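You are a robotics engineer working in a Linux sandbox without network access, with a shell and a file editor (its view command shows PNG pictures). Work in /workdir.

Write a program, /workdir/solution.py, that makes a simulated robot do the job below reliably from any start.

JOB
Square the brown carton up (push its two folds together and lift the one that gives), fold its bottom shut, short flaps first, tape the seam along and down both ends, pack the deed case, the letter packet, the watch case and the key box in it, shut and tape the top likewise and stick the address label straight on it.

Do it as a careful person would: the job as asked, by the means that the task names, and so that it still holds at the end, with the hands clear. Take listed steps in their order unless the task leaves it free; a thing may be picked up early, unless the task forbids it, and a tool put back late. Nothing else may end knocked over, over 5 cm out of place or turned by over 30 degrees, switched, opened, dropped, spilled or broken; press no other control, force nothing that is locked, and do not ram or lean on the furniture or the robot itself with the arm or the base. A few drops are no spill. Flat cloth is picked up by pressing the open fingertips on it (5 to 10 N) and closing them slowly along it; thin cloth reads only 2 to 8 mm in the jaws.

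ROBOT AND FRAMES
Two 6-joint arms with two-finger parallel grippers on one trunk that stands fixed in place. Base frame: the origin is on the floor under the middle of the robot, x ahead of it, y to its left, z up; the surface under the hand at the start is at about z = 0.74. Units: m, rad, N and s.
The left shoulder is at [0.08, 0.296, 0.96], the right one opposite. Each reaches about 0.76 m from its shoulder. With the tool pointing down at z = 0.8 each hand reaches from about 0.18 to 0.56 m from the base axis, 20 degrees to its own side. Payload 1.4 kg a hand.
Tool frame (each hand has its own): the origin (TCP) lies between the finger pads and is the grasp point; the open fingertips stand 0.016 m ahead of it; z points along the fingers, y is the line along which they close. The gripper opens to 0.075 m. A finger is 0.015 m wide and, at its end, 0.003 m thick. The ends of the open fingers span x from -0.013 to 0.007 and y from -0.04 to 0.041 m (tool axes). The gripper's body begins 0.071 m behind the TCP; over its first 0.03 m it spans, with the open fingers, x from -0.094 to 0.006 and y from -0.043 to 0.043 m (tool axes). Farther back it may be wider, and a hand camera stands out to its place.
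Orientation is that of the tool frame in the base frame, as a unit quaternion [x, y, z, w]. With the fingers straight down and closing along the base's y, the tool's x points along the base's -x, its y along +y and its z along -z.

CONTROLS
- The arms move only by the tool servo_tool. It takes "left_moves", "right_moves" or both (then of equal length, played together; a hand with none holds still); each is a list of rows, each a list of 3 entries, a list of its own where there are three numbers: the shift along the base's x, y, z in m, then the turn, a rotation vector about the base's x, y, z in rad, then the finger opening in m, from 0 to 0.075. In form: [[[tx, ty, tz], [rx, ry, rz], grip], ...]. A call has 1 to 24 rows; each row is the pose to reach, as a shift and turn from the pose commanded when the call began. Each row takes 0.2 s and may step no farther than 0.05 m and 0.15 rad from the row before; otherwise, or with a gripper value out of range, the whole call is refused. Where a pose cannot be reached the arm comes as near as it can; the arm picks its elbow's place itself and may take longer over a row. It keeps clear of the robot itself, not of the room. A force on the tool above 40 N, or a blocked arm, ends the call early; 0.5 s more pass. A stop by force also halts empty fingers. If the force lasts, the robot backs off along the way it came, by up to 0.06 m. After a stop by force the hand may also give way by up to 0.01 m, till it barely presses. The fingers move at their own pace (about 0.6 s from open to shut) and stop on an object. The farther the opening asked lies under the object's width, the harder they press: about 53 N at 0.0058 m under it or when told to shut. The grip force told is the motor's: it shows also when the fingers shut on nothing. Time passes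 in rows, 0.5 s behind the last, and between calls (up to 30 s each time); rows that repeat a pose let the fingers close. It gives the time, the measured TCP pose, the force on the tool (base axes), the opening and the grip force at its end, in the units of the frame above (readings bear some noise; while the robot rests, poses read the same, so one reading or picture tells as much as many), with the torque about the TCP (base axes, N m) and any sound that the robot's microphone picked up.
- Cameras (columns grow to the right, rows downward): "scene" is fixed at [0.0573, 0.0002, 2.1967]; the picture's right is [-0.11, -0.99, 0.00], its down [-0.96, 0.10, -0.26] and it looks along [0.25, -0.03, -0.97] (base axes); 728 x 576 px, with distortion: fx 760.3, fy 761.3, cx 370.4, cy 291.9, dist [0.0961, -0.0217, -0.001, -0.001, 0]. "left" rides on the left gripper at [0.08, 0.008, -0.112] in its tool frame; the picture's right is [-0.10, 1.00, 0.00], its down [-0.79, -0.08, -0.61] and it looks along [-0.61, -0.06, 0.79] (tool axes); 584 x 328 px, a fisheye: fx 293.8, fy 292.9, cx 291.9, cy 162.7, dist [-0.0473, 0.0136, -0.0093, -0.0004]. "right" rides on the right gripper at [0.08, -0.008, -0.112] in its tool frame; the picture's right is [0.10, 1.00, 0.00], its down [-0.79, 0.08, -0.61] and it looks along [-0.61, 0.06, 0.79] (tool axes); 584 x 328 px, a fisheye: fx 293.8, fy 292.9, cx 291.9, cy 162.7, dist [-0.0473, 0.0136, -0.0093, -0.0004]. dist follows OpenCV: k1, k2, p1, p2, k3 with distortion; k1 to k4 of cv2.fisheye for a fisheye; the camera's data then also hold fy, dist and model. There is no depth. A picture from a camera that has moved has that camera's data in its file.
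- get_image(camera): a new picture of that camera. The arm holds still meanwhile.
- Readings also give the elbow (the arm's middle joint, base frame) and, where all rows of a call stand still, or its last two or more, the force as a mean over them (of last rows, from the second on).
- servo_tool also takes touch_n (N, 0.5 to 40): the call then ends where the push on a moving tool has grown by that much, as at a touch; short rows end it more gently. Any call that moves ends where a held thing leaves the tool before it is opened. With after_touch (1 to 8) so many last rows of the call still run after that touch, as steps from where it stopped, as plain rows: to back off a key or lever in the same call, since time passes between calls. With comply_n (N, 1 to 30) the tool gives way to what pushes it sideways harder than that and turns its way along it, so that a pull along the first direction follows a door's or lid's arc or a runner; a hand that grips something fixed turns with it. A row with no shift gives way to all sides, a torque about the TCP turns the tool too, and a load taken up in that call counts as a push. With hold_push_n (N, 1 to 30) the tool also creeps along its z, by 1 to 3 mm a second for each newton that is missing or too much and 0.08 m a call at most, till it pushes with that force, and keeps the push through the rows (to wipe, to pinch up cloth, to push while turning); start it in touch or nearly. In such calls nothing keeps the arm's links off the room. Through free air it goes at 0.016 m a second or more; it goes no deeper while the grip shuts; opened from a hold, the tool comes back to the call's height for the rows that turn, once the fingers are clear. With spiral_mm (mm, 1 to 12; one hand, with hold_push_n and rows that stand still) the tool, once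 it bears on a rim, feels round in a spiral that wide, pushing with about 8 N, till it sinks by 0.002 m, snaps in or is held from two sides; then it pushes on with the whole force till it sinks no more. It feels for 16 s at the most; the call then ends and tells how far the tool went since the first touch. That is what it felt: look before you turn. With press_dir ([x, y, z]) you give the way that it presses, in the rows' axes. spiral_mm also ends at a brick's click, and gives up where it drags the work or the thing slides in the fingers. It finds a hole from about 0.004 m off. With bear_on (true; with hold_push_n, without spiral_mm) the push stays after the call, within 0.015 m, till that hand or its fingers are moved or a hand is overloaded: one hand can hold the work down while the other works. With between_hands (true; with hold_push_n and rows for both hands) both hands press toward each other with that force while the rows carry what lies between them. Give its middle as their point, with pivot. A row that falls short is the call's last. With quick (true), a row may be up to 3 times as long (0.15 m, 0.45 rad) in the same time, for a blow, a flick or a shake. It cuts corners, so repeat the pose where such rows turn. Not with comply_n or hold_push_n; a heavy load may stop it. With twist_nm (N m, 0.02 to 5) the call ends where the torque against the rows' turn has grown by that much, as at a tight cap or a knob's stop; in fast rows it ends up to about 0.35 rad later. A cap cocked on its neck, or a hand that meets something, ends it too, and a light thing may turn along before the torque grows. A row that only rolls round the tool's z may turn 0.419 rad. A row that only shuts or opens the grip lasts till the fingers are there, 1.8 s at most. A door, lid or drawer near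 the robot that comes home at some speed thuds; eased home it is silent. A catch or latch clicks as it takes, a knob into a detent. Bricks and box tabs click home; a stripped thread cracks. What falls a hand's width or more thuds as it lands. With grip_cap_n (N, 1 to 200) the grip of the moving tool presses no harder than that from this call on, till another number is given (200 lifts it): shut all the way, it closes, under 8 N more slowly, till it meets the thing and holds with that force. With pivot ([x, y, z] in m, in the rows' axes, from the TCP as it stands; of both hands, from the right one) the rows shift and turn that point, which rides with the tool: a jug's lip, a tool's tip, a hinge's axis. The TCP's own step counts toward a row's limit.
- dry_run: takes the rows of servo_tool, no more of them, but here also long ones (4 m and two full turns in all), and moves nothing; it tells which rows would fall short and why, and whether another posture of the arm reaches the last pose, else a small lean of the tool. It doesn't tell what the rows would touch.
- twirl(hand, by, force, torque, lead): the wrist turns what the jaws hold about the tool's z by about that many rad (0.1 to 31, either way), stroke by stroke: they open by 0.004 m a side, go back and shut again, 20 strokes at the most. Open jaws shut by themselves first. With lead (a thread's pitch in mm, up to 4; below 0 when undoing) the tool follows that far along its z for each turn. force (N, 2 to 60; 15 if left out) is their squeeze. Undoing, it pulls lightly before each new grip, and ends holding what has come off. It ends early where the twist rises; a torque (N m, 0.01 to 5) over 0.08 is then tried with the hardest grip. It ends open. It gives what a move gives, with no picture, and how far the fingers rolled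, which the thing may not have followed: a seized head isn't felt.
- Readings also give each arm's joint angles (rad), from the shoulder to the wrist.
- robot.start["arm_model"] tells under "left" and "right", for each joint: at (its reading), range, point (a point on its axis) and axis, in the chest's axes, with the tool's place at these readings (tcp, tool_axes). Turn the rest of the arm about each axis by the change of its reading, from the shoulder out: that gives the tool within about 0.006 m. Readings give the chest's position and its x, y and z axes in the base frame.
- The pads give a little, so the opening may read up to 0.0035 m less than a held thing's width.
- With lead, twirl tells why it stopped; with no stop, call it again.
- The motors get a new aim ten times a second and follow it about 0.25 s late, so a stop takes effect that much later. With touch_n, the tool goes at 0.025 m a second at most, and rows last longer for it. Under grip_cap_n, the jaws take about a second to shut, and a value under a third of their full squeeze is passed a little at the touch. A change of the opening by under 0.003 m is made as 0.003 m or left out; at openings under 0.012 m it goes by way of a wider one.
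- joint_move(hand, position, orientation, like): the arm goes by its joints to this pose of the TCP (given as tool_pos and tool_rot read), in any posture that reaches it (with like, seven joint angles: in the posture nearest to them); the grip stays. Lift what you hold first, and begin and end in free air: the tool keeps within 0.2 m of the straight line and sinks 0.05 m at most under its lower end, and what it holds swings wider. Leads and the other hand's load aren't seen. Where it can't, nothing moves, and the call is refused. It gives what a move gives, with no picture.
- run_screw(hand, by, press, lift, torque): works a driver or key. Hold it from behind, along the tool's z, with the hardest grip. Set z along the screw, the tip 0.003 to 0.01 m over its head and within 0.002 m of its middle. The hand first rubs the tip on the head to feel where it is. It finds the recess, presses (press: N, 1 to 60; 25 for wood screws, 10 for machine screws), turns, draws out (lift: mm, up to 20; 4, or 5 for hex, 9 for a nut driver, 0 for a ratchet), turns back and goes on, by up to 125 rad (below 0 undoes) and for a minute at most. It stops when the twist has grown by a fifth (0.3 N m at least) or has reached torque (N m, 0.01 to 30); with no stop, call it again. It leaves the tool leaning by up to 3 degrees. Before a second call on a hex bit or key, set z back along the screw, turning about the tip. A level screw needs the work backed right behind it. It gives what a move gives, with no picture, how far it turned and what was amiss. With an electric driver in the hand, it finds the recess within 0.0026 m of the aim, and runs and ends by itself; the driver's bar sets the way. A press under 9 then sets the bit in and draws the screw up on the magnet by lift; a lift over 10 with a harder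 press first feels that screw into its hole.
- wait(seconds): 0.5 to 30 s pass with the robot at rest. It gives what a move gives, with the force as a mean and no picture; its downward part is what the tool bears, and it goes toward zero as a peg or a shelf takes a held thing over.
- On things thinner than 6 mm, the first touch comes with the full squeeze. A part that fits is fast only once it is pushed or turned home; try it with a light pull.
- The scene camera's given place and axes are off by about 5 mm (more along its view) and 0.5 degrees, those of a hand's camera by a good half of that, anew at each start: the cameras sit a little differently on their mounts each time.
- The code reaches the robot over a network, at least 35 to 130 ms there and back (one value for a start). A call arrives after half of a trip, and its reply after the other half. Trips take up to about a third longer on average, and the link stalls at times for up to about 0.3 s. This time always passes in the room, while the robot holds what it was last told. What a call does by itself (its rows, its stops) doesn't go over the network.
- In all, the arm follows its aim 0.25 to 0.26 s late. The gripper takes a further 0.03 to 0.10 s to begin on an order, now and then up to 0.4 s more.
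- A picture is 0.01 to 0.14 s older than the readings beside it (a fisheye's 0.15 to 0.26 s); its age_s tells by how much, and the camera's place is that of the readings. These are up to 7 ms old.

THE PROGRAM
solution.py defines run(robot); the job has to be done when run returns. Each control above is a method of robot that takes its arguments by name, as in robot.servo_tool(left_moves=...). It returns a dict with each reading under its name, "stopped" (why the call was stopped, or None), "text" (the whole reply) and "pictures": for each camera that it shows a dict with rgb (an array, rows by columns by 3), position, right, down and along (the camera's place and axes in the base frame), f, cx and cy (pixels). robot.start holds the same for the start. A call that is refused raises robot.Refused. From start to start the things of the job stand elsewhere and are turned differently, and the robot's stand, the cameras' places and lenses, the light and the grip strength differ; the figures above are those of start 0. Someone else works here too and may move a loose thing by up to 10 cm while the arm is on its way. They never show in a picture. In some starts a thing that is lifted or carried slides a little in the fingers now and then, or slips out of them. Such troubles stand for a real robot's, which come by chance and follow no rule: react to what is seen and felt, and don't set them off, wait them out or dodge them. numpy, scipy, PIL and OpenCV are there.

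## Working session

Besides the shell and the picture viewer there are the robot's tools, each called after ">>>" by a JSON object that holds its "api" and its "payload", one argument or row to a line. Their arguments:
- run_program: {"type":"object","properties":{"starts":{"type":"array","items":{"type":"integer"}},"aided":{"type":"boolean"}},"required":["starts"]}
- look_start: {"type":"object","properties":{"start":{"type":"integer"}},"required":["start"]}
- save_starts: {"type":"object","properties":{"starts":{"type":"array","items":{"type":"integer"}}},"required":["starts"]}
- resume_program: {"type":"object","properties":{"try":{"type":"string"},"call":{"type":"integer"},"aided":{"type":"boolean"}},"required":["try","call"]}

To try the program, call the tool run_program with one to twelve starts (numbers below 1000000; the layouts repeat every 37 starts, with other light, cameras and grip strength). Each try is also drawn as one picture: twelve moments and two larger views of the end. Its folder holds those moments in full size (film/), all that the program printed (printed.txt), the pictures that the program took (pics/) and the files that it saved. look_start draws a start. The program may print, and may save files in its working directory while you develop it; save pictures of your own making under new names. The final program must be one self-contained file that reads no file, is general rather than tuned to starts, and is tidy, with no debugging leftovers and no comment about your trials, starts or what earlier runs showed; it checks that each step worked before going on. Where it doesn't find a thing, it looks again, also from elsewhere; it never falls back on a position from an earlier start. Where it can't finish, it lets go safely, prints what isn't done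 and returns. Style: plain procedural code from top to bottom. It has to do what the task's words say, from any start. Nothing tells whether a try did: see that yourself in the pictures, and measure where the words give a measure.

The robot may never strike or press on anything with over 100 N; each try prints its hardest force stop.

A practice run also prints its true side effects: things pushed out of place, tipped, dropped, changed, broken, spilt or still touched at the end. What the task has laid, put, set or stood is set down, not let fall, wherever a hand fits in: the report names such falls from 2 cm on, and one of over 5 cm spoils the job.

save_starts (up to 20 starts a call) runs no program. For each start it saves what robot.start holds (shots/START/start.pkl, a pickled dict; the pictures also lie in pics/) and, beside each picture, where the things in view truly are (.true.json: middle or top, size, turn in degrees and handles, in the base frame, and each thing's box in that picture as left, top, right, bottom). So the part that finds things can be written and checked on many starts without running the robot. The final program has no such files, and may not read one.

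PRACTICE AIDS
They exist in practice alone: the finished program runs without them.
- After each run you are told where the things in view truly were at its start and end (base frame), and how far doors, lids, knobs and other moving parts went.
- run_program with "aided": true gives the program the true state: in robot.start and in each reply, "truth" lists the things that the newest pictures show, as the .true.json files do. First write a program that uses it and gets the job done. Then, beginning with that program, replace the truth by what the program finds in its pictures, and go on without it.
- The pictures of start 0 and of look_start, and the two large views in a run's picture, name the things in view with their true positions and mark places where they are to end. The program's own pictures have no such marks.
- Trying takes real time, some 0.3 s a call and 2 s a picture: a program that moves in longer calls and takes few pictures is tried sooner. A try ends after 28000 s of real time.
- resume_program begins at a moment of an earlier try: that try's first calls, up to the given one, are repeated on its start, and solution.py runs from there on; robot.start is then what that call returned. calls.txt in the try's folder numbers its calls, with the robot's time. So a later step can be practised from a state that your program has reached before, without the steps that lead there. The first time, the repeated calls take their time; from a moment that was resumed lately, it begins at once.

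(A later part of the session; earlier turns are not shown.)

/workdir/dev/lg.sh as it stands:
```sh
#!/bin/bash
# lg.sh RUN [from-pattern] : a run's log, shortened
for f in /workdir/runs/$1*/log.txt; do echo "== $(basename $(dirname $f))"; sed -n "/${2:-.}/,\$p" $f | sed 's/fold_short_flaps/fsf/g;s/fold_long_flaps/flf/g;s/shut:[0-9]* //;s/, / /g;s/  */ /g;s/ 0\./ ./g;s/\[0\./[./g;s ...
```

>>> {"api": "run_program", "payload": {
  "starts": [137,138,139,140,141,142,143,144],
  "aided": true
}}

```text
start 137: the program ran to its end; ended at 1136 s after 659 calls; force stops 0; side effects: none; picture: runs/148_start137/film.png
truly, at the start (base frame, m): brown carton middle [0.422, 0.031, 0.742], turned -93.0 degrees; deed case middle [0.414, -0.559, 0.758], turned 124.0 degrees; brown carton inside top [0.378, 0.034, 0.823], turned -93.0 degrees; letter packet middle [0.23, 0.196, 0.752], turned 82.0 degrees; watch case middle [0.288, 0.43, 0.756], turned 153.0 degrees; key box middle [0.38, 0.237, 0.753], turned -42.0 degrees; address label middle [0.523, 0.262, 0.815], turned -64.0 degrees; brown carton left bottom flap middle [0.337, 0.076, 0.748], turned to 0.0 degrees (shut 90.0, open 0.0); red tape gun middle [0.404, -0.329, 0.769], turned 21.0 degrees; brown carton left wall middle [0.424, 0.071, 0.748], turned to 2.0 degrees (shut 90.0, open 0.0); brown carton front bottom flap middle [0.331, 0.036, 0.742], turned to 0.0 degrees (shut 90.0, open 0.0); label feeder middle [0.547, 0.274, 0.777], turned -64.0 degrees; brown carton left top flap middle [0.512, 0.067, 0.748], turned to 0.0 degrees (shut 90.0, open 0.0); brown carton front top flap middle [0.513, 0.026, 0.742], turned to 0.0 degrees (shut 90.0, open 0.0); brown carton right bottom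 flap middle [0.324, -0.164, 0.745], turned to -0.0 degrees (shut 90.0, open 0.0); brown carton right wall middle [0.411, -0.169, 0.745], turned to 2.0 degrees (shut 90.0, open 0.0)
truly, at the end (base frame, m): brown carton middle [0.485, -0.068, 0.792], turned -92.0 degrees; address label middle [0.443, -0.078, 0.845], turned -179.0 degrees; red tape gun middle [0.399, -0.335, 0.769], turned 22.0 degrees
truly, parts that move: brown carton left bottom flap turns from 90 (shut) to 0 (open) degrees: 0 at the start, -11.3 to 95.2 on the way, 89.7 at the end; brown carton left wall turns from 90 (shut) to 0 (open) degrees: 2 at the start, 2 to 92.7 on the way, 88.4 at the end; brown carton front bottom flap turns from 90 (shut) to 0 (open) degrees: 0 at the start, -0.5 to 90.3 on the way, 90 at the end; brown carton left top flap turns from 90 (shut) to 0 (open) degrees: 0 at the start, -1 to 172 on the way, 100 at the end; brown carton front top flap turns from 90 (shut) to 0 (open) degrees: 0 at the start, -3.9 to 90.3 on the way, 90.3 at the end; brown carton right bottom flap turns from 90 (shut) to 0 (open) degrees: -0 at the start, -0 to 172 on the way, 89.7 at the end; brown carton right wall turns from 90 (shut) to 0 (open) degrees: 2 at the start, 2 to 92.7 on the way, 88.4 at the end; brown carton back bottom flap turns from 90 (shut) to 0 (open) degrees: 0 at the start, -2.7 to 90.3 on the way, 90 at the end
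  !! t96 <lambda> the letter packet is not rightly between the fingers put_aside:1945 take_good:1836
# END t1136

start 138: the program ran to its end; ended at 324 s after 237 calls; force stops 0; side effects: cp keys on the floor; cp keys was dropped, not set down; key box was let fall 69 cm into its place; picture: runs/148_start138/film.png
truly, at the start (base frame, m): deed case middle [0.532, -0.335, 0.758], turned 15.0 degrees; brown carton inside top [0.473, 0.299, 0.823], turned -110.0 degrees; letter packet middle [0.444, 0.555, 0.752], turned 65.0 degrees; watch case middle [0.62, 0.568, 0.756], turned -136.0 degrees; key box middle [0.368, 0.365, 0.753], turned 71.0 degrees; address label middle [0.732, 0.403, 0.815], turned -79.0 degrees; brown carton right bottom flap middle [0.365, 0.125, 0.745], turned to -0.0 degrees (shut 90.0, open 0.0); brown carton back bottom flap middle [0.375, 0.165, 0.751], turned to 0.0 degrees (shut 90.0, open 0.0); brown carton back wall middle [0.461, 0.134, 0.751], turned to 178.0 degrees (shut 90.0, open 0.0); brown carton left bottom flap middle [0.446, 0.351, 0.748], turned to 0.0 degrees (shut 90.0, open 0.0); brown carton front bottom flap middle [0.429, 0.315, 0.742], turned to 0.0 degrees (shut 90.0, open 0.0); brown carton back top flap middle [0.547, 0.103, 0.751], turned to 0.0 degrees (shut 90.0, open 0.0); brown carton left wall middle [0.529, 0.322, 0.748], turned to 2.0 degrees (shut 90.0, open 0.0); brown carton left top flap middle [0.611, 0.292, 0.748], turned to 0.0 degrees (shut 90.0, open 0.0); brown carton front top flap middle [0.601, 0.253, 0.742], turned to 0.0 degrees (shut 90.0, open 0.0); red tape gun middle [0.601, -0.186, 0.769], turned 9.0 degrees
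truly, at the end (base frame, m): deed case middle [0.4, -0.394, 0.758], turned 60.0 degrees; brown carton inside top [0.473, 0.299, 0.823], turned -110.0 degrees; letter packet middle [0.444, 0.555, 0.752], turned 65.0 degrees; watch case middle [0.62, 0.568, 0.756], turned -136.0 degrees; key box middle [0.147, 0.303, 0.013], turned 180.0 degrees; address label middle [0.732, 0.403, 0.815], turned -79.0 degrees; brown carton back top flap middle [0.547, 0.103, 0.751], turned to 0.0 degrees (shut 90.0, open 0.0); brown carton right top flap middle [0.53, 0.066, 0.745], turned to -0.0 degrees (shut 90.0, open 0.0); brown carton back wall middle [0.461, 0.134, 0.751], turned to 178.0 degrees (shut 90.0, open 0.0); brown carton front top flap middle [0.601, 0.253, 0.742], turned to 0.0 degrees (shut 90.0, open 0.0); brown carton right wall middle [0.448, 0.096, 0.745], turned to 2.0 degrees (shut 90.0, open 0.0); brown carton left top flap middle [0.611, 0.292, 0.748], turned to 0.0 degrees (shut 90.0, open 0.0); brown carton left wall middle [0.529, 0.322, 0.748], turned to 2.0 degrees (shut 90.0, open 0.0); brown carton back bottom flap middle [0.375, 0.165, 0.751], turned to 0.0 degrees (shut 90.0, open 0.0); brown carton right bottom flap middle [0.365, 0.125, 0.745], turned to -0.0 degrees (shut 90.0, open 0.0); brown carton front bottom flap middle [0.429, 0.315, 0.742], turned to 0.0 degrees (shut 90.0, open 0.0)
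truly, parts that move: brown carton right bottom flap turns from 90 (shut) to 0 (open) degrees: -0 at the start, -0 to -0 on the way, -0 at the end; brown carton back bottom flap turns from 90 (shut) to 0 (open) degrees: 0 at the start, 0 to 0 on the way, 0 at the end; brown carton back wall turns from 90 (shut) to 0 (open) degrees: 178 at the start, 178 to 178 on the way, 178 at the end; brown carton left bottom flap turns from 90 (shut) to 0 (open) degrees: 0 at the start, 0 to 0 on the way, 0 at the end; brown carton front bottom flap turns from 90 (shut) to 0 (open) degrees: 0 at the start, 0 to 0 on the way, 0 at the end; brown carton back top flap turns from 90 (shut) to 0 (open) degrees: 0 at the start, 0 to 0 on the way, 0 at the end; brown carton left wall turns from 90 (shut) to 0 (open) degrees: 2 at the start, 2 to 2 on the way, 2 at the end; brown carton left top flap turns from 90 (shut) to 0 (open) degrees: 0 at the start, 0 to 0 on the way, 0 at the end
  !! t166 <lambda> the key box is not to be found put_aside:1938 locate:945
  !! t218 <lambda> the key box is not to be found put_aside:1938 locate:945
  !! t272 <lambda> the key box is not to be found put_aside:1938 locate:945
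  !! t324 <lambda> the key box is not to be found put_aside:1938 locate:945
FAILED t324 Trouble('the key box is not to be found') body:5 steps:242 make_room:2140 put_aside:1938 locate:945

start 139: the program ran to its end; ended at 1015 s after 595 calls; force stops 0; side effects: none; picture: runs/148_start139/film.png
truly, at the start (base frame, m): brown carton middle [0.361, 0.074, 0.742], turned -87.0 degrees; deed case middle [0.459, -0.481, 0.758], turned 10.0 degrees; brown carton inside top [0.316, 0.072, 0.823], turned -87.0 degrees; letter packet middle [0.352, 0.297, 0.752], turned -90.0 degrees; watch case middle [0.445, 0.295, 0.756], turned 8.0 degrees; key box middle [0.356, 0.493, 0.753], turned 20.0 degrees; address label middle [0.609, 0.31, 0.815], turned -59.0 degrees; brown carton back bottom flap middle [0.277, -0.09, 0.751], turned to 0.0 degrees (shut 90.0, open 0.0); brown carton back wall middle [0.368, -0.086, 0.751], turned to 178.0 degrees (shut 90.0, open 0.0); brown carton front bottom flap middle [0.269, 0.069, 0.742], turned to 0.0 degrees (shut 90.0, open 0.0); brown carton left wall middle [0.359, 0.114, 0.748], turned to 2.0 degrees (shut 90.0, open 0.0); brown carton left bottom flap middle [0.271, 0.11, 0.748], turned to 0.0 degrees (shut 90.0, open 0.0); brown carton left top flap middle [0.446, 0.118, 0.748], turned to 0.0 degrees (shut 90.0, open 0.0); brown carton back top flap middle [0.46, -0.081, 0.751], turned to 0.0 degrees (shut 90.0, open 0.0); brown carton front top flap middle [0.452, 0.078, 0.742], turned to 0.0 degrees (shut 90.0, open 0.0); label feeder middle [0.631, 0.323, 0.777], turned -59.0 degrees
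truly, at the end (base frame, m): brown carton middle [0.49, -0.039, 0.792], turned -91.0 degrees; address label middle [0.443, -0.047, 0.845], turned -178.0 degrees
truly, parts that move: brown carton back bottom flap turns from 90 (shut) to 0 (open) degrees: 0 at the start, -2.6 to 90.3 on the way, 90 at the end; brown carton back wall turns from 90 (shut) to 0 (open) degrees: 178 at the start, 87.5 to 178 on the way, 92.4 at the end; brown carton front bottom flap turns from 90 (shut) to 0 (open) degrees: 0 at the start, -0.5 to 90.3 on the way, 90 at the end; brown carton left wall turns from 90 (shut) to 0 (open) degrees: 2 at the start, 2 to 92.5 on the way, 87.6 at the end; brown carton left bottom flap turns from 90 (shut) to 0 (open) degrees: 0 at the start, -10.5 to 95.8 on the way, 89.7 at the end; brown carton left top flap turns from 90 (shut) to 0 (open) degrees: 0 at the start, -0.9 to 172 on the way, 99.8 at the end; brown carton back top flap turns from 90 (shut) to 0 (open) degrees: 0 at the start, -0.6 to 90.3 on the way, 90.2 at the end; brown carton front top flap turns from 90 (shut) to 0 (open) degrees: 0 at the start, -0.4 to 90.3 on the way, 90.2 at the end
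# END t1015

start 140: the program ran to its end; ended at 1058 s after 621 calls; force stops 0; side effects: none; picture: runs/148_start140/film.png
truly, at the start (base frame, m): brown carton middle [0.449, 0.051, 0.742], turned -99.0 degrees; deed case middle [0.414, -0.56, 0.758], turned -30.0 degrees; brown carton inside top [0.405, 0.057, 0.823], turned -99.0 degrees; letter packet middle [0.244, 0.286, 0.752], turned -177.0 degrees; watch case middle [0.307, 0.44, 0.756], turned -130.0 degrees; key box middle [0.439, 0.398, 0.753], turned 62.0 degrees; address label middle [0.49, 0.28, 0.815], turned -90.0 degrees; red tape gun middle [0.404, -0.348, 0.769], turned 5.0 degrees; label feeder middle [0.516, 0.28, 0.777], turned -90.0 degrees; brown carton left bottom flap middle [0.369, 0.103, 0.748], turned to 0.0 degrees (shut 90.0, open 0.0); brown carton left wall middle [0.455, 0.09, 0.748], turned to 2.0 degrees (shut 90.0, open 0.0); brown carton front bottom flap middle [0.359, 0.064, 0.742], turned to 0.0 degrees (shut 90.0, open 0.0); brown carton left top flap middle [0.542, 0.077, 0.748], turned to 0.0 degrees (shut 90.0, open 0.0); brown carton right wall middle [0.419, -0.147, 0.745], turned to 2.0 degrees (shut 90.0, open 0.0); brown carton right top flap middle [0.506, -0.16, 0.745], turned to -0.0 degrees (shut 90.0, open 0.0); brown carton right bottom flap middle [0.333, -0.134, 0.745], turned to -0.0 degrees (shut 90.0, open 0.0)
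truly, at the end (base frame, m): brown carton middle [0.492, -0.043, 0.792], turned -90.0 degrees; address label middle [0.447, -0.045, 0.845], turned -178.0 degrees; red tape gun middle [0.404, -0.351, 0.769], turned 3.0 degrees
truly, parts that move: brown carton left bottom flap turns from 90 (shut) to 0 (open) degrees: 0 at the start, -11.4 to 96.2 on the way, 89.7 at the end; brown carton left wall turns from 90 (shut) to 0 (open) degrees: 2 at the start, 2 to 93.8 on the way, 87.7 at the end; brown carton front bottom flap turns from 90 (shut) to 0 (open) degrees: 0 at the start, -0.5 to 90.3 on the way, 90.2 at the end; brown carton left top flap turns from 90 (shut) to 0 (open) degrees: 0 at the start, -1 to 172 on the way, 99.7 at the end; brown carton right wall turns from 90 (shut) to 0 (open) degrees: 2 at the start, 2 to 93.8 on the way, 87.7 at the end; brown carton right top flap turns from 90 (shut) to 0 (open) degrees: -0 at the start, -10 to 95.9 on the way, 90 at the end; brown carton right bottom flap turns from 90 (shut) to 0 (open) degrees: -0 at the start, -0 to 169.8 on the way, 89.7 at the end; brown carton front top flap turns from 90 (shut) to 0 (open) degrees: 0 at the start, -0.9 to 90.3 on the way, 90.3 at the end
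  !! t524 pack_one a thing has slipped out of the left hand pack_one:1964 put_aside:1945 take_good:1838 send:240
  !! t915 tape_once a thing has slipped out of the right hand tape_once:1737 lay_gun_down:1592 put_gun:1505 travel:391 send:240
# END t1058

start 141: the program ran to its end; ended at 1049 s after 632 calls; force stops 0; side effects: none; picture: runs/148_start141/film.png
truly, at the start (base frame, m): brown carton middle [0.48, 0.077, 0.742], turned -101.0 degrees; deed case middle [0.441, -0.498, 0.758], turned -52.0 degrees; brown carton inside top [0.436, 0.085, 0.823], turned -101.0 degrees; letter packet middle [0.314, 0.309, 0.752], turned -99.0 degrees; watch case middle [0.546, 0.487, 0.756], turned 64.0 degrees; key box middle [0.421, 0.257, 0.753], turned -21.0 degrees; address label middle [0.548, 0.339, 0.815], turned -73.0 degrees; brown carton back bottom flap middle [0.36, -0.063, 0.751], turned to 0.0 degrees (shut 90.0, open 0.0); brown carton right bottom flap middle [0.357, -0.103, 0.745], turned to -0.0 degrees (shut 90.0, open 0.0); brown carton back wall middle [0.45, -0.08, 0.751], turned to 178.0 degrees (shut 90.0, open 0.0); brown carton front bottom flap middle [0.39, 0.094, 0.742], turned to 0.0 degrees (shut 90.0, open 0.0); brown carton left bottom flap middle [0.402, 0.133, 0.748], turned to 0.0 degrees (shut 90.0, open 0.0); brown carton back top flap middle [0.54, -0.097, 0.751], turned to 0.0 degrees (shut 90.0, open 0.0); red tape gun middle [0.443, -0.285, 0.769], turned 5.0 degrees; brown carton left wall middle [0.488, 0.116, 0.748], turned to 2.0 degrees (shut 90.0, open 0.0); brown carton front top flap middle [0.57, 0.06, 0.742], turned to 0.0 degrees (shut 90.0, open 0.0)
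truly, at the end (base frame, m): brown carton middle [0.494, 0.007, 0.792], turned -91.0 degrees; address label middle [0.449, 0.009, 0.845], turned -178.0 degrees; red tape gun middle [0.315, -0.422, 0.769], turned -85.0 degrees; brown carton right wall middle [0.41, -0.116, 0.792], turned to 88.2 degrees (shut 90.0, open 0.0); brown carton right top flap middle [0.41, -0.075, 0.839], turned to 90.0 degrees (shut 90.0, open 0.0); brown carton back top flap middle [0.371, 0.004, 0.843], turned to 90.2 degrees (shut 90.0, open 0.0); brown carton back wall middle [0.33, 0.005, 0.792], turned to 91.8 degrees (shut 90.0, open 0.0); brown carton front top flap middle [0.453, 0.008, 0.843], turned to 90.3 degrees (shut 90.0, open 0.0)
truly, parts that move: brown carton back bottom flap turns from 90 (shut) to 0 (open) degrees: 0 at the start, -2.7 to 90.3 on the way, 90 at the end; brown carton right bottom flap turns from 90 (shut) to 0 (open) degrees: -0 at the start, -0 to 172 on the way, 90 at the end; brown carton back wall turns from 90 (shut) to 0 (open) degrees: 178 at the start, 87.3 to 178 on the way, 91.8 at the end; brown carton front bottom flap turns from 90 (shut) to 0 (open) degrees: 0 at the start, -0.4 to 90.3 on the way, 90.2 at the end; brown carton left bottom flap turns from 90 (shut) to 0 (open) degrees: 0 at the start, -11.3 to 94.3 on the way, 89.7 at the end; brown carton back top flap turns from 90 (shut) to 0 (open) degrees: 0 at the start, -0.7 to 90.3 on the way, 90.2 at the end; brown carton left wall turns from 90 (shut) to 0 (open) degrees: 2 at the start, 2 to 92.7 on the way, 88.1 at the end; brown carton front top flap turns from 90 (shut) to 0 (open) degrees: 0 at the start, -3.7 to 90.3 on the way, 90.3 at the end
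  !! t991 move_gun the gun is gone move_gun:1691 take_gun:1480 expect:954
  !! t1005 move_gun the gun is gone move_gun:1691 take_gun:1480 expect:954
  !! t1020 move_gun the gun is gone move_gun:1691 take_gun:1480 expect:954
  !! t1034 move_gun the gun is gone move_gun:1691 take_gun:1480 expect:954
  !! t1048 move_gun the gun is gone move_gun:1691 take_gun:1480 expect:954
FAILED t1048 Trouble('the gun is gone') body:5 steps:242 return_gun:2161 move_gun:1691 take_gun:1480 expect:954

start 142: the program ran to its end; ended at 999 s after 581 calls; force stops 0; side effects: none; picture: runs/148_start142/film.png
truly, at the start (base frame, m): brown carton middle [0.43, 0.099, 0.742], turned -89.0 degrees; deed case middle [0.529, -0.449, 0.758], turned 170.0 degrees; brown carton inside top [0.386, 0.099, 0.823], turned -89.0 degrees; letter packet middle [0.374, 0.315, 0.752], turned -35.0 degrees; watch case middle [0.446, 0.451, 0.756], turned 118.0 degrees; key box middle [0.599, 0.451, 0.753], turned 60.0 degrees; address label middle [0.614, 0.31, 0.815], turned -95.0 degrees; brown carton back bottom flap middle [0.342, -0.062, 0.751], turned to 0.0 degrees (shut 90.0, open 0.0); brown carton front bottom flap middle [0.339, 0.098, 0.742], turned to 0.0 degrees (shut 90.0, open 0.0); brown carton left bottom flap middle [0.342, 0.138, 0.748], turned to 0.0 degrees (shut 90.0, open 0.0); brown carton back wall middle [0.433, -0.061, 0.751], turned to 178.0 degrees (shut 90.0, open 0.0); brown carton left wall middle [0.429, 0.139, 0.748], turned to 2.0 degrees (shut 90.0, open 0.0); brown carton back top flap middle [0.524, -0.059, 0.751], turned to 0.0 degrees (shut 90.0, open 0.0); brown carton front top flap middle [0.521, 0.101, 0.742], turned to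 0.0 degrees (shut 90.0, open 0.0); brown carton left top flap middle [0.517, 0.141, 0.748], turned to 0.0 degrees (shut 90.0, open 0.0)
truly, at the end (base frame, m): brown carton middle [0.496, -0.001, 0.792], turned -91.0 degrees; address label middle [0.446, -0.004, 0.845], turned 179.0 degrees
truly, parts that move: brown carton back bottom flap turns from 90 (shut) to 0 (open) degrees: 0 at the start, -2.7 to 90.3 on the way, 90 at the end; brown carton front bottom flap turns from 90 (shut) to 0 (open) degrees: 0 at the start, -0.6 to 90.3 on the way, 90.2 at the end; brown carton left bottom flap turns from 90 (shut) to 0 (open) degrees: 0 at the start, -10.4 to 98.7 on the way, 89.7 at the end; brown carton back wall turns from 90 (shut) to 0 (open) degrees: 178 at the start, 87.7 to 178 on the way, 92.2 at the end; brown carton left wall turns from 90 (shut) to 0 (open) degrees: 2 at the start, 2 to 92.3 on the way, 87.8 at the end; brown carton back top flap turns from 90 (shut) to 0 (open) degrees: 0 at the start, -1.3 to 90.4 on the way, 90.3 at the end; brown carton front top flap turns from 90 (shut) to 0 (open) degrees: 0 at the start, -1.4 to 90.3 on the way, 90.3 at the end; brown carton left top flap turns from 90 (shut) to 0 (open) degrees: 0 at the start, -0.9 to 172 on the way, 99.5 at the end
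  !! t966 move_gun a thing has slipped out of the right hand move_gun:1691 take_gun:1489 send:240
# END t999

start 143: the program ran to its end; ended at 1030 s after 578 calls; force stops 0; side effects: none; picture: runs/148_start143/film.png
truly, at the start (base frame, m): brown carton middle [0.325, 0.071, 0.742], turned -73.0 degrees; deed case middle [0.371, -0.458, 0.758], turned 150.0 degrees; brown carton inside top [0.282, 0.058, 0.823], turned -73.0 degrees; letter packet middle [0.298, 0.364, 0.752], turned 19.0 degrees; watch case middle [0.323, 0.508, 0.756], turned -39.0 degrees; key box middle [0.346, 0.272, 0.753], turned -16.0 degrees; address label middle [0.528, 0.332, 0.815], turned -84.0 degrees; brown carton front bottom flap middle [0.238, 0.044, 0.742], turned to 0.0 degrees (shut 90.0, open 0.0); brown carton left bottom flap middle [0.229, 0.084, 0.748], turned to 0.0 degrees (shut 90.0, open 0.0); brown carton left wall middle [0.313, 0.11, 0.748], turned to 2.0 degrees (shut 90.0, open 0.0); brown carton back bottom flap middle [0.284, -0.108, 0.751], turned to 0.0 degrees (shut 90.0, open 0.0); brown carton back wall middle [0.372, -0.082, 0.751], turned to 178.0 degrees (shut 90.0, open 0.0); brown carton front top flap middle [0.412, 0.098, 0.742], turned to 0.0 degrees (shut 90.0, open 0.0); brown carton left top flap middle [0.397, 0.135, 0.748], turned to 0.0 degrees (shut 90.0, open 0.0); brown carton back top flap middle [0.459, -0.055, 0.751], turned to 0.0 degrees (shut 90.0, open 0.0); label feeder middle [0.553, 0.335, 0.777], turned -84.0 degrees
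truly, at the end (base frame, m): brown carton middle [0.488, 0.0, 0.792], turned -92.0 degrees; address label middle [0.439, 0.002, 0.845], turned -179.0 degrees; red tape gun middle [0.401, -0.293, 0.769], turned -13.0 degrees
truly, parts that move: brown carton front bottom flap turns from 90 (shut) to 0 (open) degrees: 0 at the start, -0.5 to 90.3 on the way, 90 at the end; brown carton left bottom flap turns from 90 (shut) to 0 (open) degrees: 0 at the start, -11.3 to 95.7 on the way, 89.7 at the end; brown carton left wall turns from 90 (shut) to 0 (open) degrees: 2 at the start, 2 to 92.5 on the way, 88.4 at the end; brown carton back bottom flap turns from 90 (shut) to 0 (open) degrees: 0 at the start, -3.6 to 90.3 on the way, 90 at the end; brown carton back wall turns from 90 (shut) to 0 (open) degrees: 178 at the start, 87.5 to 178 on the way, 91.6 at the end; brown carton front top flap turns from 90 (shut) to 0 (open) degrees: 0 at the start, -1.1 to 90.3 on the way, 90.3 at the end; brown carton left top flap turns from 90 (shut) to 0 (open) degrees: 0 at the start, -1 to 172 on the way, 99.9 at the end; brown carton back top flap turns from 90 (shut) to 0 (open) degrees: 0 at the start, -1 to 90.3 on the way, 90.2 at the end
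# END t1030

start 144: the program ran to its end; ended at 1128 s after 641 calls; force stops 0; side effects: none; picture: runs/148_start144/film.png
truly, at the start (base frame, m): brown carton middle [0.454, -0.038, 0.742], turned -87.0 degrees; deed case middle [0.365, -0.515, 0.758], turned -4.0 degrees; brown carton inside top [0.41, -0.041, 0.823], turned -87.0 degrees; letter packet middle [0.32, 0.181, 0.752], turned -67.0 degrees; watch case middle [0.349, 0.323, 0.756], turned 85.0 degrees; key box middle [0.429, 0.205, 0.753], turned -80.0 degrees; address label middle [0.57, 0.212, 0.815], turned -104.0 degrees; brown carton right bottom flap middle [0.379, -0.243, 0.745], turned to -0.0 degrees (shut 90.0, open 0.0); brown carton back bottom flap middle [0.373, -0.203, 0.751], turned to 0.0 degrees (shut 90.0, open 0.0); red tape gun middle [0.533, -0.388, 0.769], turned -2.0 degrees; brown carton back wall middle [0.464, -0.198, 0.751], turned to 178.0 degrees (shut 90.0, open 0.0)
truly, at the end (base frame, m): brown carton middle [0.483, 0.0, 0.792], turned -93.0 degrees; address label middle [0.432, -0.002, 0.845], turned 177.0 degrees
truly, parts that move: brown carton right bottom flap turns from 90 (shut) to 0 (open) degrees: -0 at the start, -0.5 to 172 on the way, 89.7 at the end; brown carton back bottom flap turns from 90 (shut) to 0 (open) degrees: 0 at the start, -2.8 to 90.3 on the way, 90 at the end; brown carton back wall turns from 90 (shut) to 0 (open) degrees: 178 at the start, 87.7 to 178 on the way, 92.4 at the end; brown carton left bottom flap turns from 90 (shut) to 0 (open) degrees: 0 at the start, -11.5 to 97.3 on the way, 89.7 at the end; brown carton left wall turns from 90 (shut) to 0 (open) degrees: 2 at the start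, 2 to 92.3 on the way, 87.6 at the end; brown carton front bottom flap turns from 90 (shut) to 0 (open) degrees: 0 at the start, -0.6 to 90.3 on the way, 90.3 at the end; brown carton left top flap turns from 90 (shut) to 0 (open) degrees: 0 at the start, -0.9 to 172 on the way, 99.8 at the end; brown carton front top flap turns from 90 (shut) to 0 (open) degrees: 0 at the start, -3.5 to 90.4 on the way, 90.3 at the end
  !! t569 pack_one the deed case is not rightly between the fingers pack_one:1970 take_good:1836
# END t1128
```

```bash
cd /workdir && wc -l dev/src/*.py && dev/lg.sh 148_start138 | head -70
```

```text
   306 dev/src/a_core.py
   142 dev/src/b_route.py
   208 dev/src/c_see.py
   401 dev/src/d_things.py
   202 dev/src/e_carton.py
   170 dev/src/f_flaps.py
   319 dev/src/g_tape.py
   233 dev/src/h_goods.py
    96 dev/src/i_label.py
   122 dev/src/j_run.py
  2199 total
== 148_start138
# look_round t0
 lying t4 .2 [ .518 .287 -.354] true None
 find deed case scene [ .534 -.337 .251] 1.00 err (array([ 2. -2.]) -1)
 find letter packet scene [.451 .558 1.132] .92 err (array([7. 3.]) 0)
 find watch case scene [.627 .57 .758] 1.00 err (array([7. 2.]) -1)
 find key box scene [.374 .367 1.247] 1.00 err (array([6. 2.]) 0)
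 find gun scene [ .607 -.185 .179] .89 err None
 find feeder scene [.739 .404 .185] .98 err (array([7. 1.]) 0)
 lying t7 .035 [ .52 .281 -.337] true None
 mount [-5.8 -2.4 3.5]
 mount [ 3.7 -.5 1.1]
 lying t81 .035 [ .513 .281 -.341] true None
 find deed case scene [ .525 -.335 .248] 1.00 err (array([-7. -.]) -1)
 find letter packet scene [.446 .554 1.129] .97 err (array([ 2. -1.]) 0)
 find watch case scene [.621 .565 .757] 1.00 err (array([ 1. -3.]) -1)
 find key box scene [.369 .365 1.238] .99 err (array([ 1. -.]) 0)
 find gun scene [ .598 -.185 .174] .85 err None
 find feeder scene [.731 .399 .18 ] .98 err (array([-1. -4.]) -1)
# make_room t83
 find deed case scene [ .525 -.335 .248] 1.00 err (array([-7. -.]) -1)
 take deed case r [ .525 -.335 .248] [0 0 0 0 0] room .020 
 find deed case right [ .524 -.343 .238] .88 err (array([-8. -8.]) -1)
 ends [(538 0) (193 0)] True
 aside deed case [ .525 -.335 .248] [ .39 -.4 1.033]
 find key box scene [.369 .365 1.241] 1.00 err (array([ 1. -.]) 0)
 NOTE t122 heard: thud
 draw key box [.369 .365 1.241] (array([-.046 -.039 -1.035]) (0.2 0))
 find key box scene None err False
 find key box scene None err False
 find key box left None err False
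 find key box left None err False
 find key box left None err False
 find key box left None err False
 find key box left None err False
 find key box left None err False
 find key box right None err False
 find key box right None err False
 find key box right None err False
 find key box right None err False
 find key box right None err False
 !! t166 <lambda> the key box is not to be found put_aside:1938 locate:945
 find key box scene None err False
 find key box scene None err False
 find key box left None err False
 find key box left None err False
 find key box left None err False
 find key box left None err False
 find key box left None err False
 find key box left None err False
 find key box right None err False
 find key box right None err False
 find key box right None err False
 find key box right None err False
 find key box right None err False
 !! t218 <lambda> the key box is not to be found put_aside:1938 locate:945
 find key box scene None err False
 find key box scene None err False
 find key box left None err False
 find key box left None err False
 find key box left None err False
 find key box left None err False
 find key box left None err False
 find key box left None err False
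 find key box right None err False
 find key box right None err False
 find key box right None err False
 find key box right None err False
 find key box right None err False
 !! t272 <lambda> the key box is not to be found put_aside:1938 locate:945
```

```bash
cd /workdir && cat dev/src/h_goods.py
```

```text
# ---------------------------------------------------------------- handling the goods
# A grip is (turned about, tilt along the thing, shift along it, twist, lean across it).
# The thing turns and leans to suit the jaws as they shut.

# Where the goods go: how far from the seam, how far to the left at least (the right short flap swings deep
# into the carton), and how high over the table.
BERTHS = {"deed case": (0.036, 0.029, 0.008), "letter packet": (-0.03, -0.006, 0.008),
          "watch case": (-0.03, -0.001, 0.032), "key box": (0.036, -0.001, 0.044)}
# Tilts and rolls of the tool at which the fingertips find hold on a thing's top; the later ones reach farther.
DRAWING_POSTURES = [*itertools.product((0.2, 0.45, 0.6, 0.67), (0, 1.3, -1.3, 1.9, -1.9)),
                    (0.85, 1.9), (0.85, -1.9), (1.0, 1.57), (1.0, -1.57)]


def on_good(name, spot, grip, above=0.0):
    """The tool's pose on one of the goods."""
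    turn, tilt, shift, twist, lean = grip
    point = placed((size_of(name)[2] - 0.017 + 0.012 * abs(lean) + above) * Z, spot) + yawed(spot[2] + turn) @ X * shift
    return tip_pose(point, yawed(spot[2] + turn + twist) @ rot(lean * X) @ rot(-tilt * Y) @ DOWN)


def plain(grip, lean=0.0):
    return (*grip[:3], 0.0, lean)


def opening_for(name, grip):
    return min(OPEN, size_of(name)[1] + 0.02 + 0.03 * abs(grip[3]) + 0.02 * abs(grip[4]))


def balls_of(name, spot):
    """Centres and radii of balls that fill a loose thing at a spot."""
    if name == "gun":
        return placed(GUN_BALLS[:, :3], spot), GUN_BALLS[:, 3]
    length, width, height = size_of(name)
    thin = min(width, height)
    points = [(x * (length - thin), y * (width - thin), thin / 2) for x in np.linspace(-0.5, 0.5, 4) for y in (-0.5, 0.5)]
    return placed(np.array(points), spot), np.full(8, thin / 2)


def carry_good(hand, name, grip):
    """Tells the arm what it holds."""
    pose, (centres, radii) = on_good(name, np.zeros(3), plain(grip)), balls_of(name, np.zeros(3))
    ARM[hand]["held balls"] = np.column_stack([(centres - pose[0]) @ pose[1], radii])
    ARM[hand]["good"] = name, THINGS.pop(name)["spot"], grip


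def packing_poses(hand, name, carton, grip):
    """From beside the open carton over its flaps and down to a good's place in it."""
    s, turn, (across, _, floor) = SIDE[hand], wrap(carton[2], np.pi), BERTHS[name]

    def at(x, y, above, lean):
        place = placed(np.array([x, y + s * (grip[2] - 0.022), 0]), [*carton[:2], turn])
        return on_good(name, [*place[:2], turn - s * np.pi / 2 - grip[0]], plain(grip, s * lean), above)

    lean, beside = 0.12 * np.sign(across), s * (0.2 + size_of(name)[0] / 2)
    return [at(0, beside + s * 0.04, 0.1, 0), at(0, beside, 0.205, 0.3), at(0, -0.006, 0.205, 0.3), at(across / 3, -0.006, 0.13, 0.1),
            at(across, -0.003, floor + 0.04, lean), at(across, 0, floor + 0.003, lean)]


def picking_poses(name, spot, grip):
    """From where the hand's camera sees one of the goods whole, down to the grip."""
    place, axes, _ = pose = on_good(name, spot, grip)
    return [shifted(pose, axes @ [0.03, 0, -0.08] + 0.025 * Z), shifted(pose, 0.03 * (Z - axes @ Z)), pose]


def gripped_as_meant(hand, name, grip):
    """Whether the hand's camera sees no bare table where the ends of the gripped good should be."""
    (length, _, height), meant, tool, view = size_of(name), on_good(name, np.zeros(3), plain(grip)), true_pose(hand), look(hand)
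    ends = (placed(both_ends([(length / 2 - 0.016, 0, height)]), np.zeros(3)) - meant[0]) @ meant[1]
    patches = [mask_of(view, "table")[near(view, view["rays"], tool[0] + tool[1] @ end, 0.005)] for end in ends]
    STATE["fit"] = [(len(patch), int(patch.sum())) for patch in patches]
    return all(2 * patch.sum() <= len(patch) for patch in patches)


def take_good(hand, name, grip):
    park([other_hand(hand)])
    set_opening([hand], OPEN)
    travel({hand: picking_poses(name, spot_of(name), grip)[0]})
    expect(hand, name)
    poses, width = picking_poses(name, spot_of(name), grip), size_of(name)[1]
    move({hand: poses[1:2]}, 0.02, jaws={hand: opening_for(name, grip)})
    move({hand: poses[2:]}, 0.015)
    set_opening([hand], 0, grip_cap_n=20)
    if opening_of(hand) > width + 0.003:
        pause(1.5)
    if abs(opening_of(hand) - width) > 0.005 or not gripped_as_meant(hand, name, grip):
        raise Trouble("the %s is not rightly between the fingers" % name)
    carry_good(hand, name, grip)
    move({hand: poses[1:2]}, 0.02)


def put_good(hand, name, poses, play_in_jaws=0.01):
    """Takes one of the goods down through some poses, lets go and comes back up."""
    move({hand: poses[:-1]}, 0.015)
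    move({hand: poses[-1:]}, 0.008)
    set_opening([hand], min(OPEN, size_of(name)[1] + play_in_jaws), grip_cap_n=200)
    carry_nothing(hand)
    move({hand: poses[::-1]}, 0.015)


def put_on_table(hand, name, spot, grip):
    poses = [shifted(pose, 0.001 * Z) for pose in picking_poses(name, spot, grip)[1:]]
    travel({hand: poses[0]}, 0.7)
    put_good(hand, name, poses, 0.012 + 0.05 * abs(grip[4]))
    note(name, spot, standing(size_of(name)))


def lay_goods_down():
    """Puts goods that are in the hands back where they were taken from."""
    for hand in HANDS:
        if ARM[hand]["good"]:
            put_on_table(hand, *ARM[hand]["good"])


def picking_room(name, spot, hand, grip):
    """How well a grip suits: the room that it leaves, less something for being askew."""
    poses = picking_poses(name, spot, grip)
    if joints_for(hand, shifted(poses[-1], 0.015 * yawed(heading_of(hand, spot)) @ X)) is None:
        return -1.0
    free = room(hand, poses, opening_for(name, grip), [name])
    return min(0.02, free) - np.abs(grip) @ [0, 0.003, 0.02, 0.015, 0.012]


def packing_choice(name, spot, skews=(0, 0.2, -0.2)):
    """The room, the hand and the grip of the best way from a spot into the carton."""
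    choices = [(hand, (turn, 0.2, s * max(0, BERTHS[name][1] + 0.022 * s), twist, lean))
               for hand, s in SIDE.items() for turn, twist, lean in itertools.product((0, np.pi), skews, skews)]
    return max((picking_room(name, spot, *choice), *choice) for choice in choices)


def clearance(name, spot, boxes):
    return min(box_gap(*balls_of(name, spot), box) for box in boxes)


def boxes_but(*names):
    return [box for name, thing in THINGS.items() if name not in names for box in thing["boxes"]]


def free_spots(name):
    """Spots, nearest first, where one of the goods would be out of the way and in reach for packing."""
    start, boxes = spot_of(name), boxes_but(name) + STATE["kept free"] + gun_areas(STATE["gun's stand"])
    spots = np.array(list(itertools.product(np.arange(0.24, 0.58, 0.025), np.arange(-0.75, 0.76, 0.025),
                                            start[2] + np.arange(-4, 5) * np.pi / 8)))
    spots = sorted(spots[within_table(spots) > 0.04], key=lambda spot: apart(spot, start))
    for gap, spot in itertools.product((0.03, 0.016), spots):
        if (within_table(balls_of(name, spot)[0]).min() > 0.015 and clearance(name, spot, boxes) > gap
                and packing_choice(name, spot, [0])[0] > gap / 2):
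            yield spot


def lies_flat(name):
    return size_of(name)[2] == GOODS[name][0][2]


def draw_near(name):
    """Draws one of the goods toward the nearer arm and turns it to point that way. Tells whether there was a way."""
    spot = spot_of(name)
    hand = HANDS[int(spot[1] < 0)]
    heading = heading_of(hand, spot)
    off = wrap(spot[2] - heading, np.pi)
    spot[2], point = heading + off, size_of(name)[2] * Z
    strokes = itertools.product((0.1, 0.06, 0.03, 0.015), (1, 0.7, 0.4, 0), (0, 0.5, -0.5, 1, -1))
    for length, share, aside in sorted(strokes, key=lambda stroke: -stroke[0] * np.cos(stroke[2]) - 0.07 * stroke[1] * abs(off)):
        end = spot - length * yawed(heading + aside) @ X - share * off * Z
        if clearance(name, end, boxes_but(name)) < 0.012:
            continue
        for tilt, roll in [posture for posture in DRAWING_POSTURES if not share or not posture[1]]:
            way = dragging(hand, spot, end, point, tilt, roll)
            if room(hand, way, 0.015, [name]) > 0.005:
                park([other_hand(hand)])
                drag({hand: way}, 0 if roll else 0.015)
                return True
    return False


def best_grips(name):
    """The best ways (room, hand, grip) to take one of the goods where it is."""
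    shift = 0.5 * size_of(name)[0] - 0.02
    grips = itertools.product((0, np.pi), (-0.25, 0, 0.2, 0.45, 0.7, 0.85, 1.0), (0, shift, -shift),
                              (0, 0.2, -0.2, 0.4, -0.4), (0, 0.25, -0.25))
    choices = sorted((picking_room(name, spot_of(name), hand, grip), hand, grip) for grip in grips for hand in HANDS)[::-1]
    return [choice for choice in choices[:20] if choice[0] > choices[0][0] - 0.004]


def put_aside(name, least_room=0.005):
    """Carries one of the goods to a free spot and leaves it lying flat there. Tells whether there was a way."""
    lay_goods_down()
    for strokes in range(4):
        locate(name)
        choices = best_grips(name)
        if choices[0][0] > 0.007 or strokes == 3 or not draw_near(name):
            break
    for end in free_spots(name) if choices[0][0] > least_room else []:
        for (_, hand, grip), lean in itertools.product(choices, [0] if lies_flat(name) else [0.8, -0.8]):
            if picking_room(name, end, hand, plain(grip, lean)) > 0.008 - 0.01 * abs(lean):
                take_good(hand, name, grip)
                put_on_table(hand, name, end, plain(grip, lean))
                STATE["size", name] = GOODS[name][0]
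                return True
    return False


def in_carton(name):
    """Whether one of the goods shows through the carton's opening."""
    return share_of(look("scene"), GOODS[name][1], *top_of(ONE_END_SHUT), (0.075, 0.115)) > 0.004


def pack_one(name):
    lay_goods_down()
    if name not in THINGS:
        park()
        if in_carton(name):
            return
    locate(name)
    if (packing_choice(name, spot_of(name))[0] < 0.005 or not lies_flat(name)) and put_aside(name, -0.012):
        locate(name)
    locate_carton(tube(ONE_END_SHUT))
    freedom, hand, grip = packing_choice(name, spot_of(name))
    if freedom < -0.005 or not lies_flat(name):
        raise Trouble("the %s cannot be taken as it lies" % name)
    take_good(hand, name, grip)
    poses = packing_poses(hand, name, spot_of("carton"), grip)
    travel({hand: poses[0]}, 0.7)
    expect_carton()
    move({hand: poses[1:3]})
    put_good(hand, name, poses[2:])


def pack():
    STATE["kept free"] = []
    for name in BERTHS:
        persist(pack_one, name, tries=7)
```

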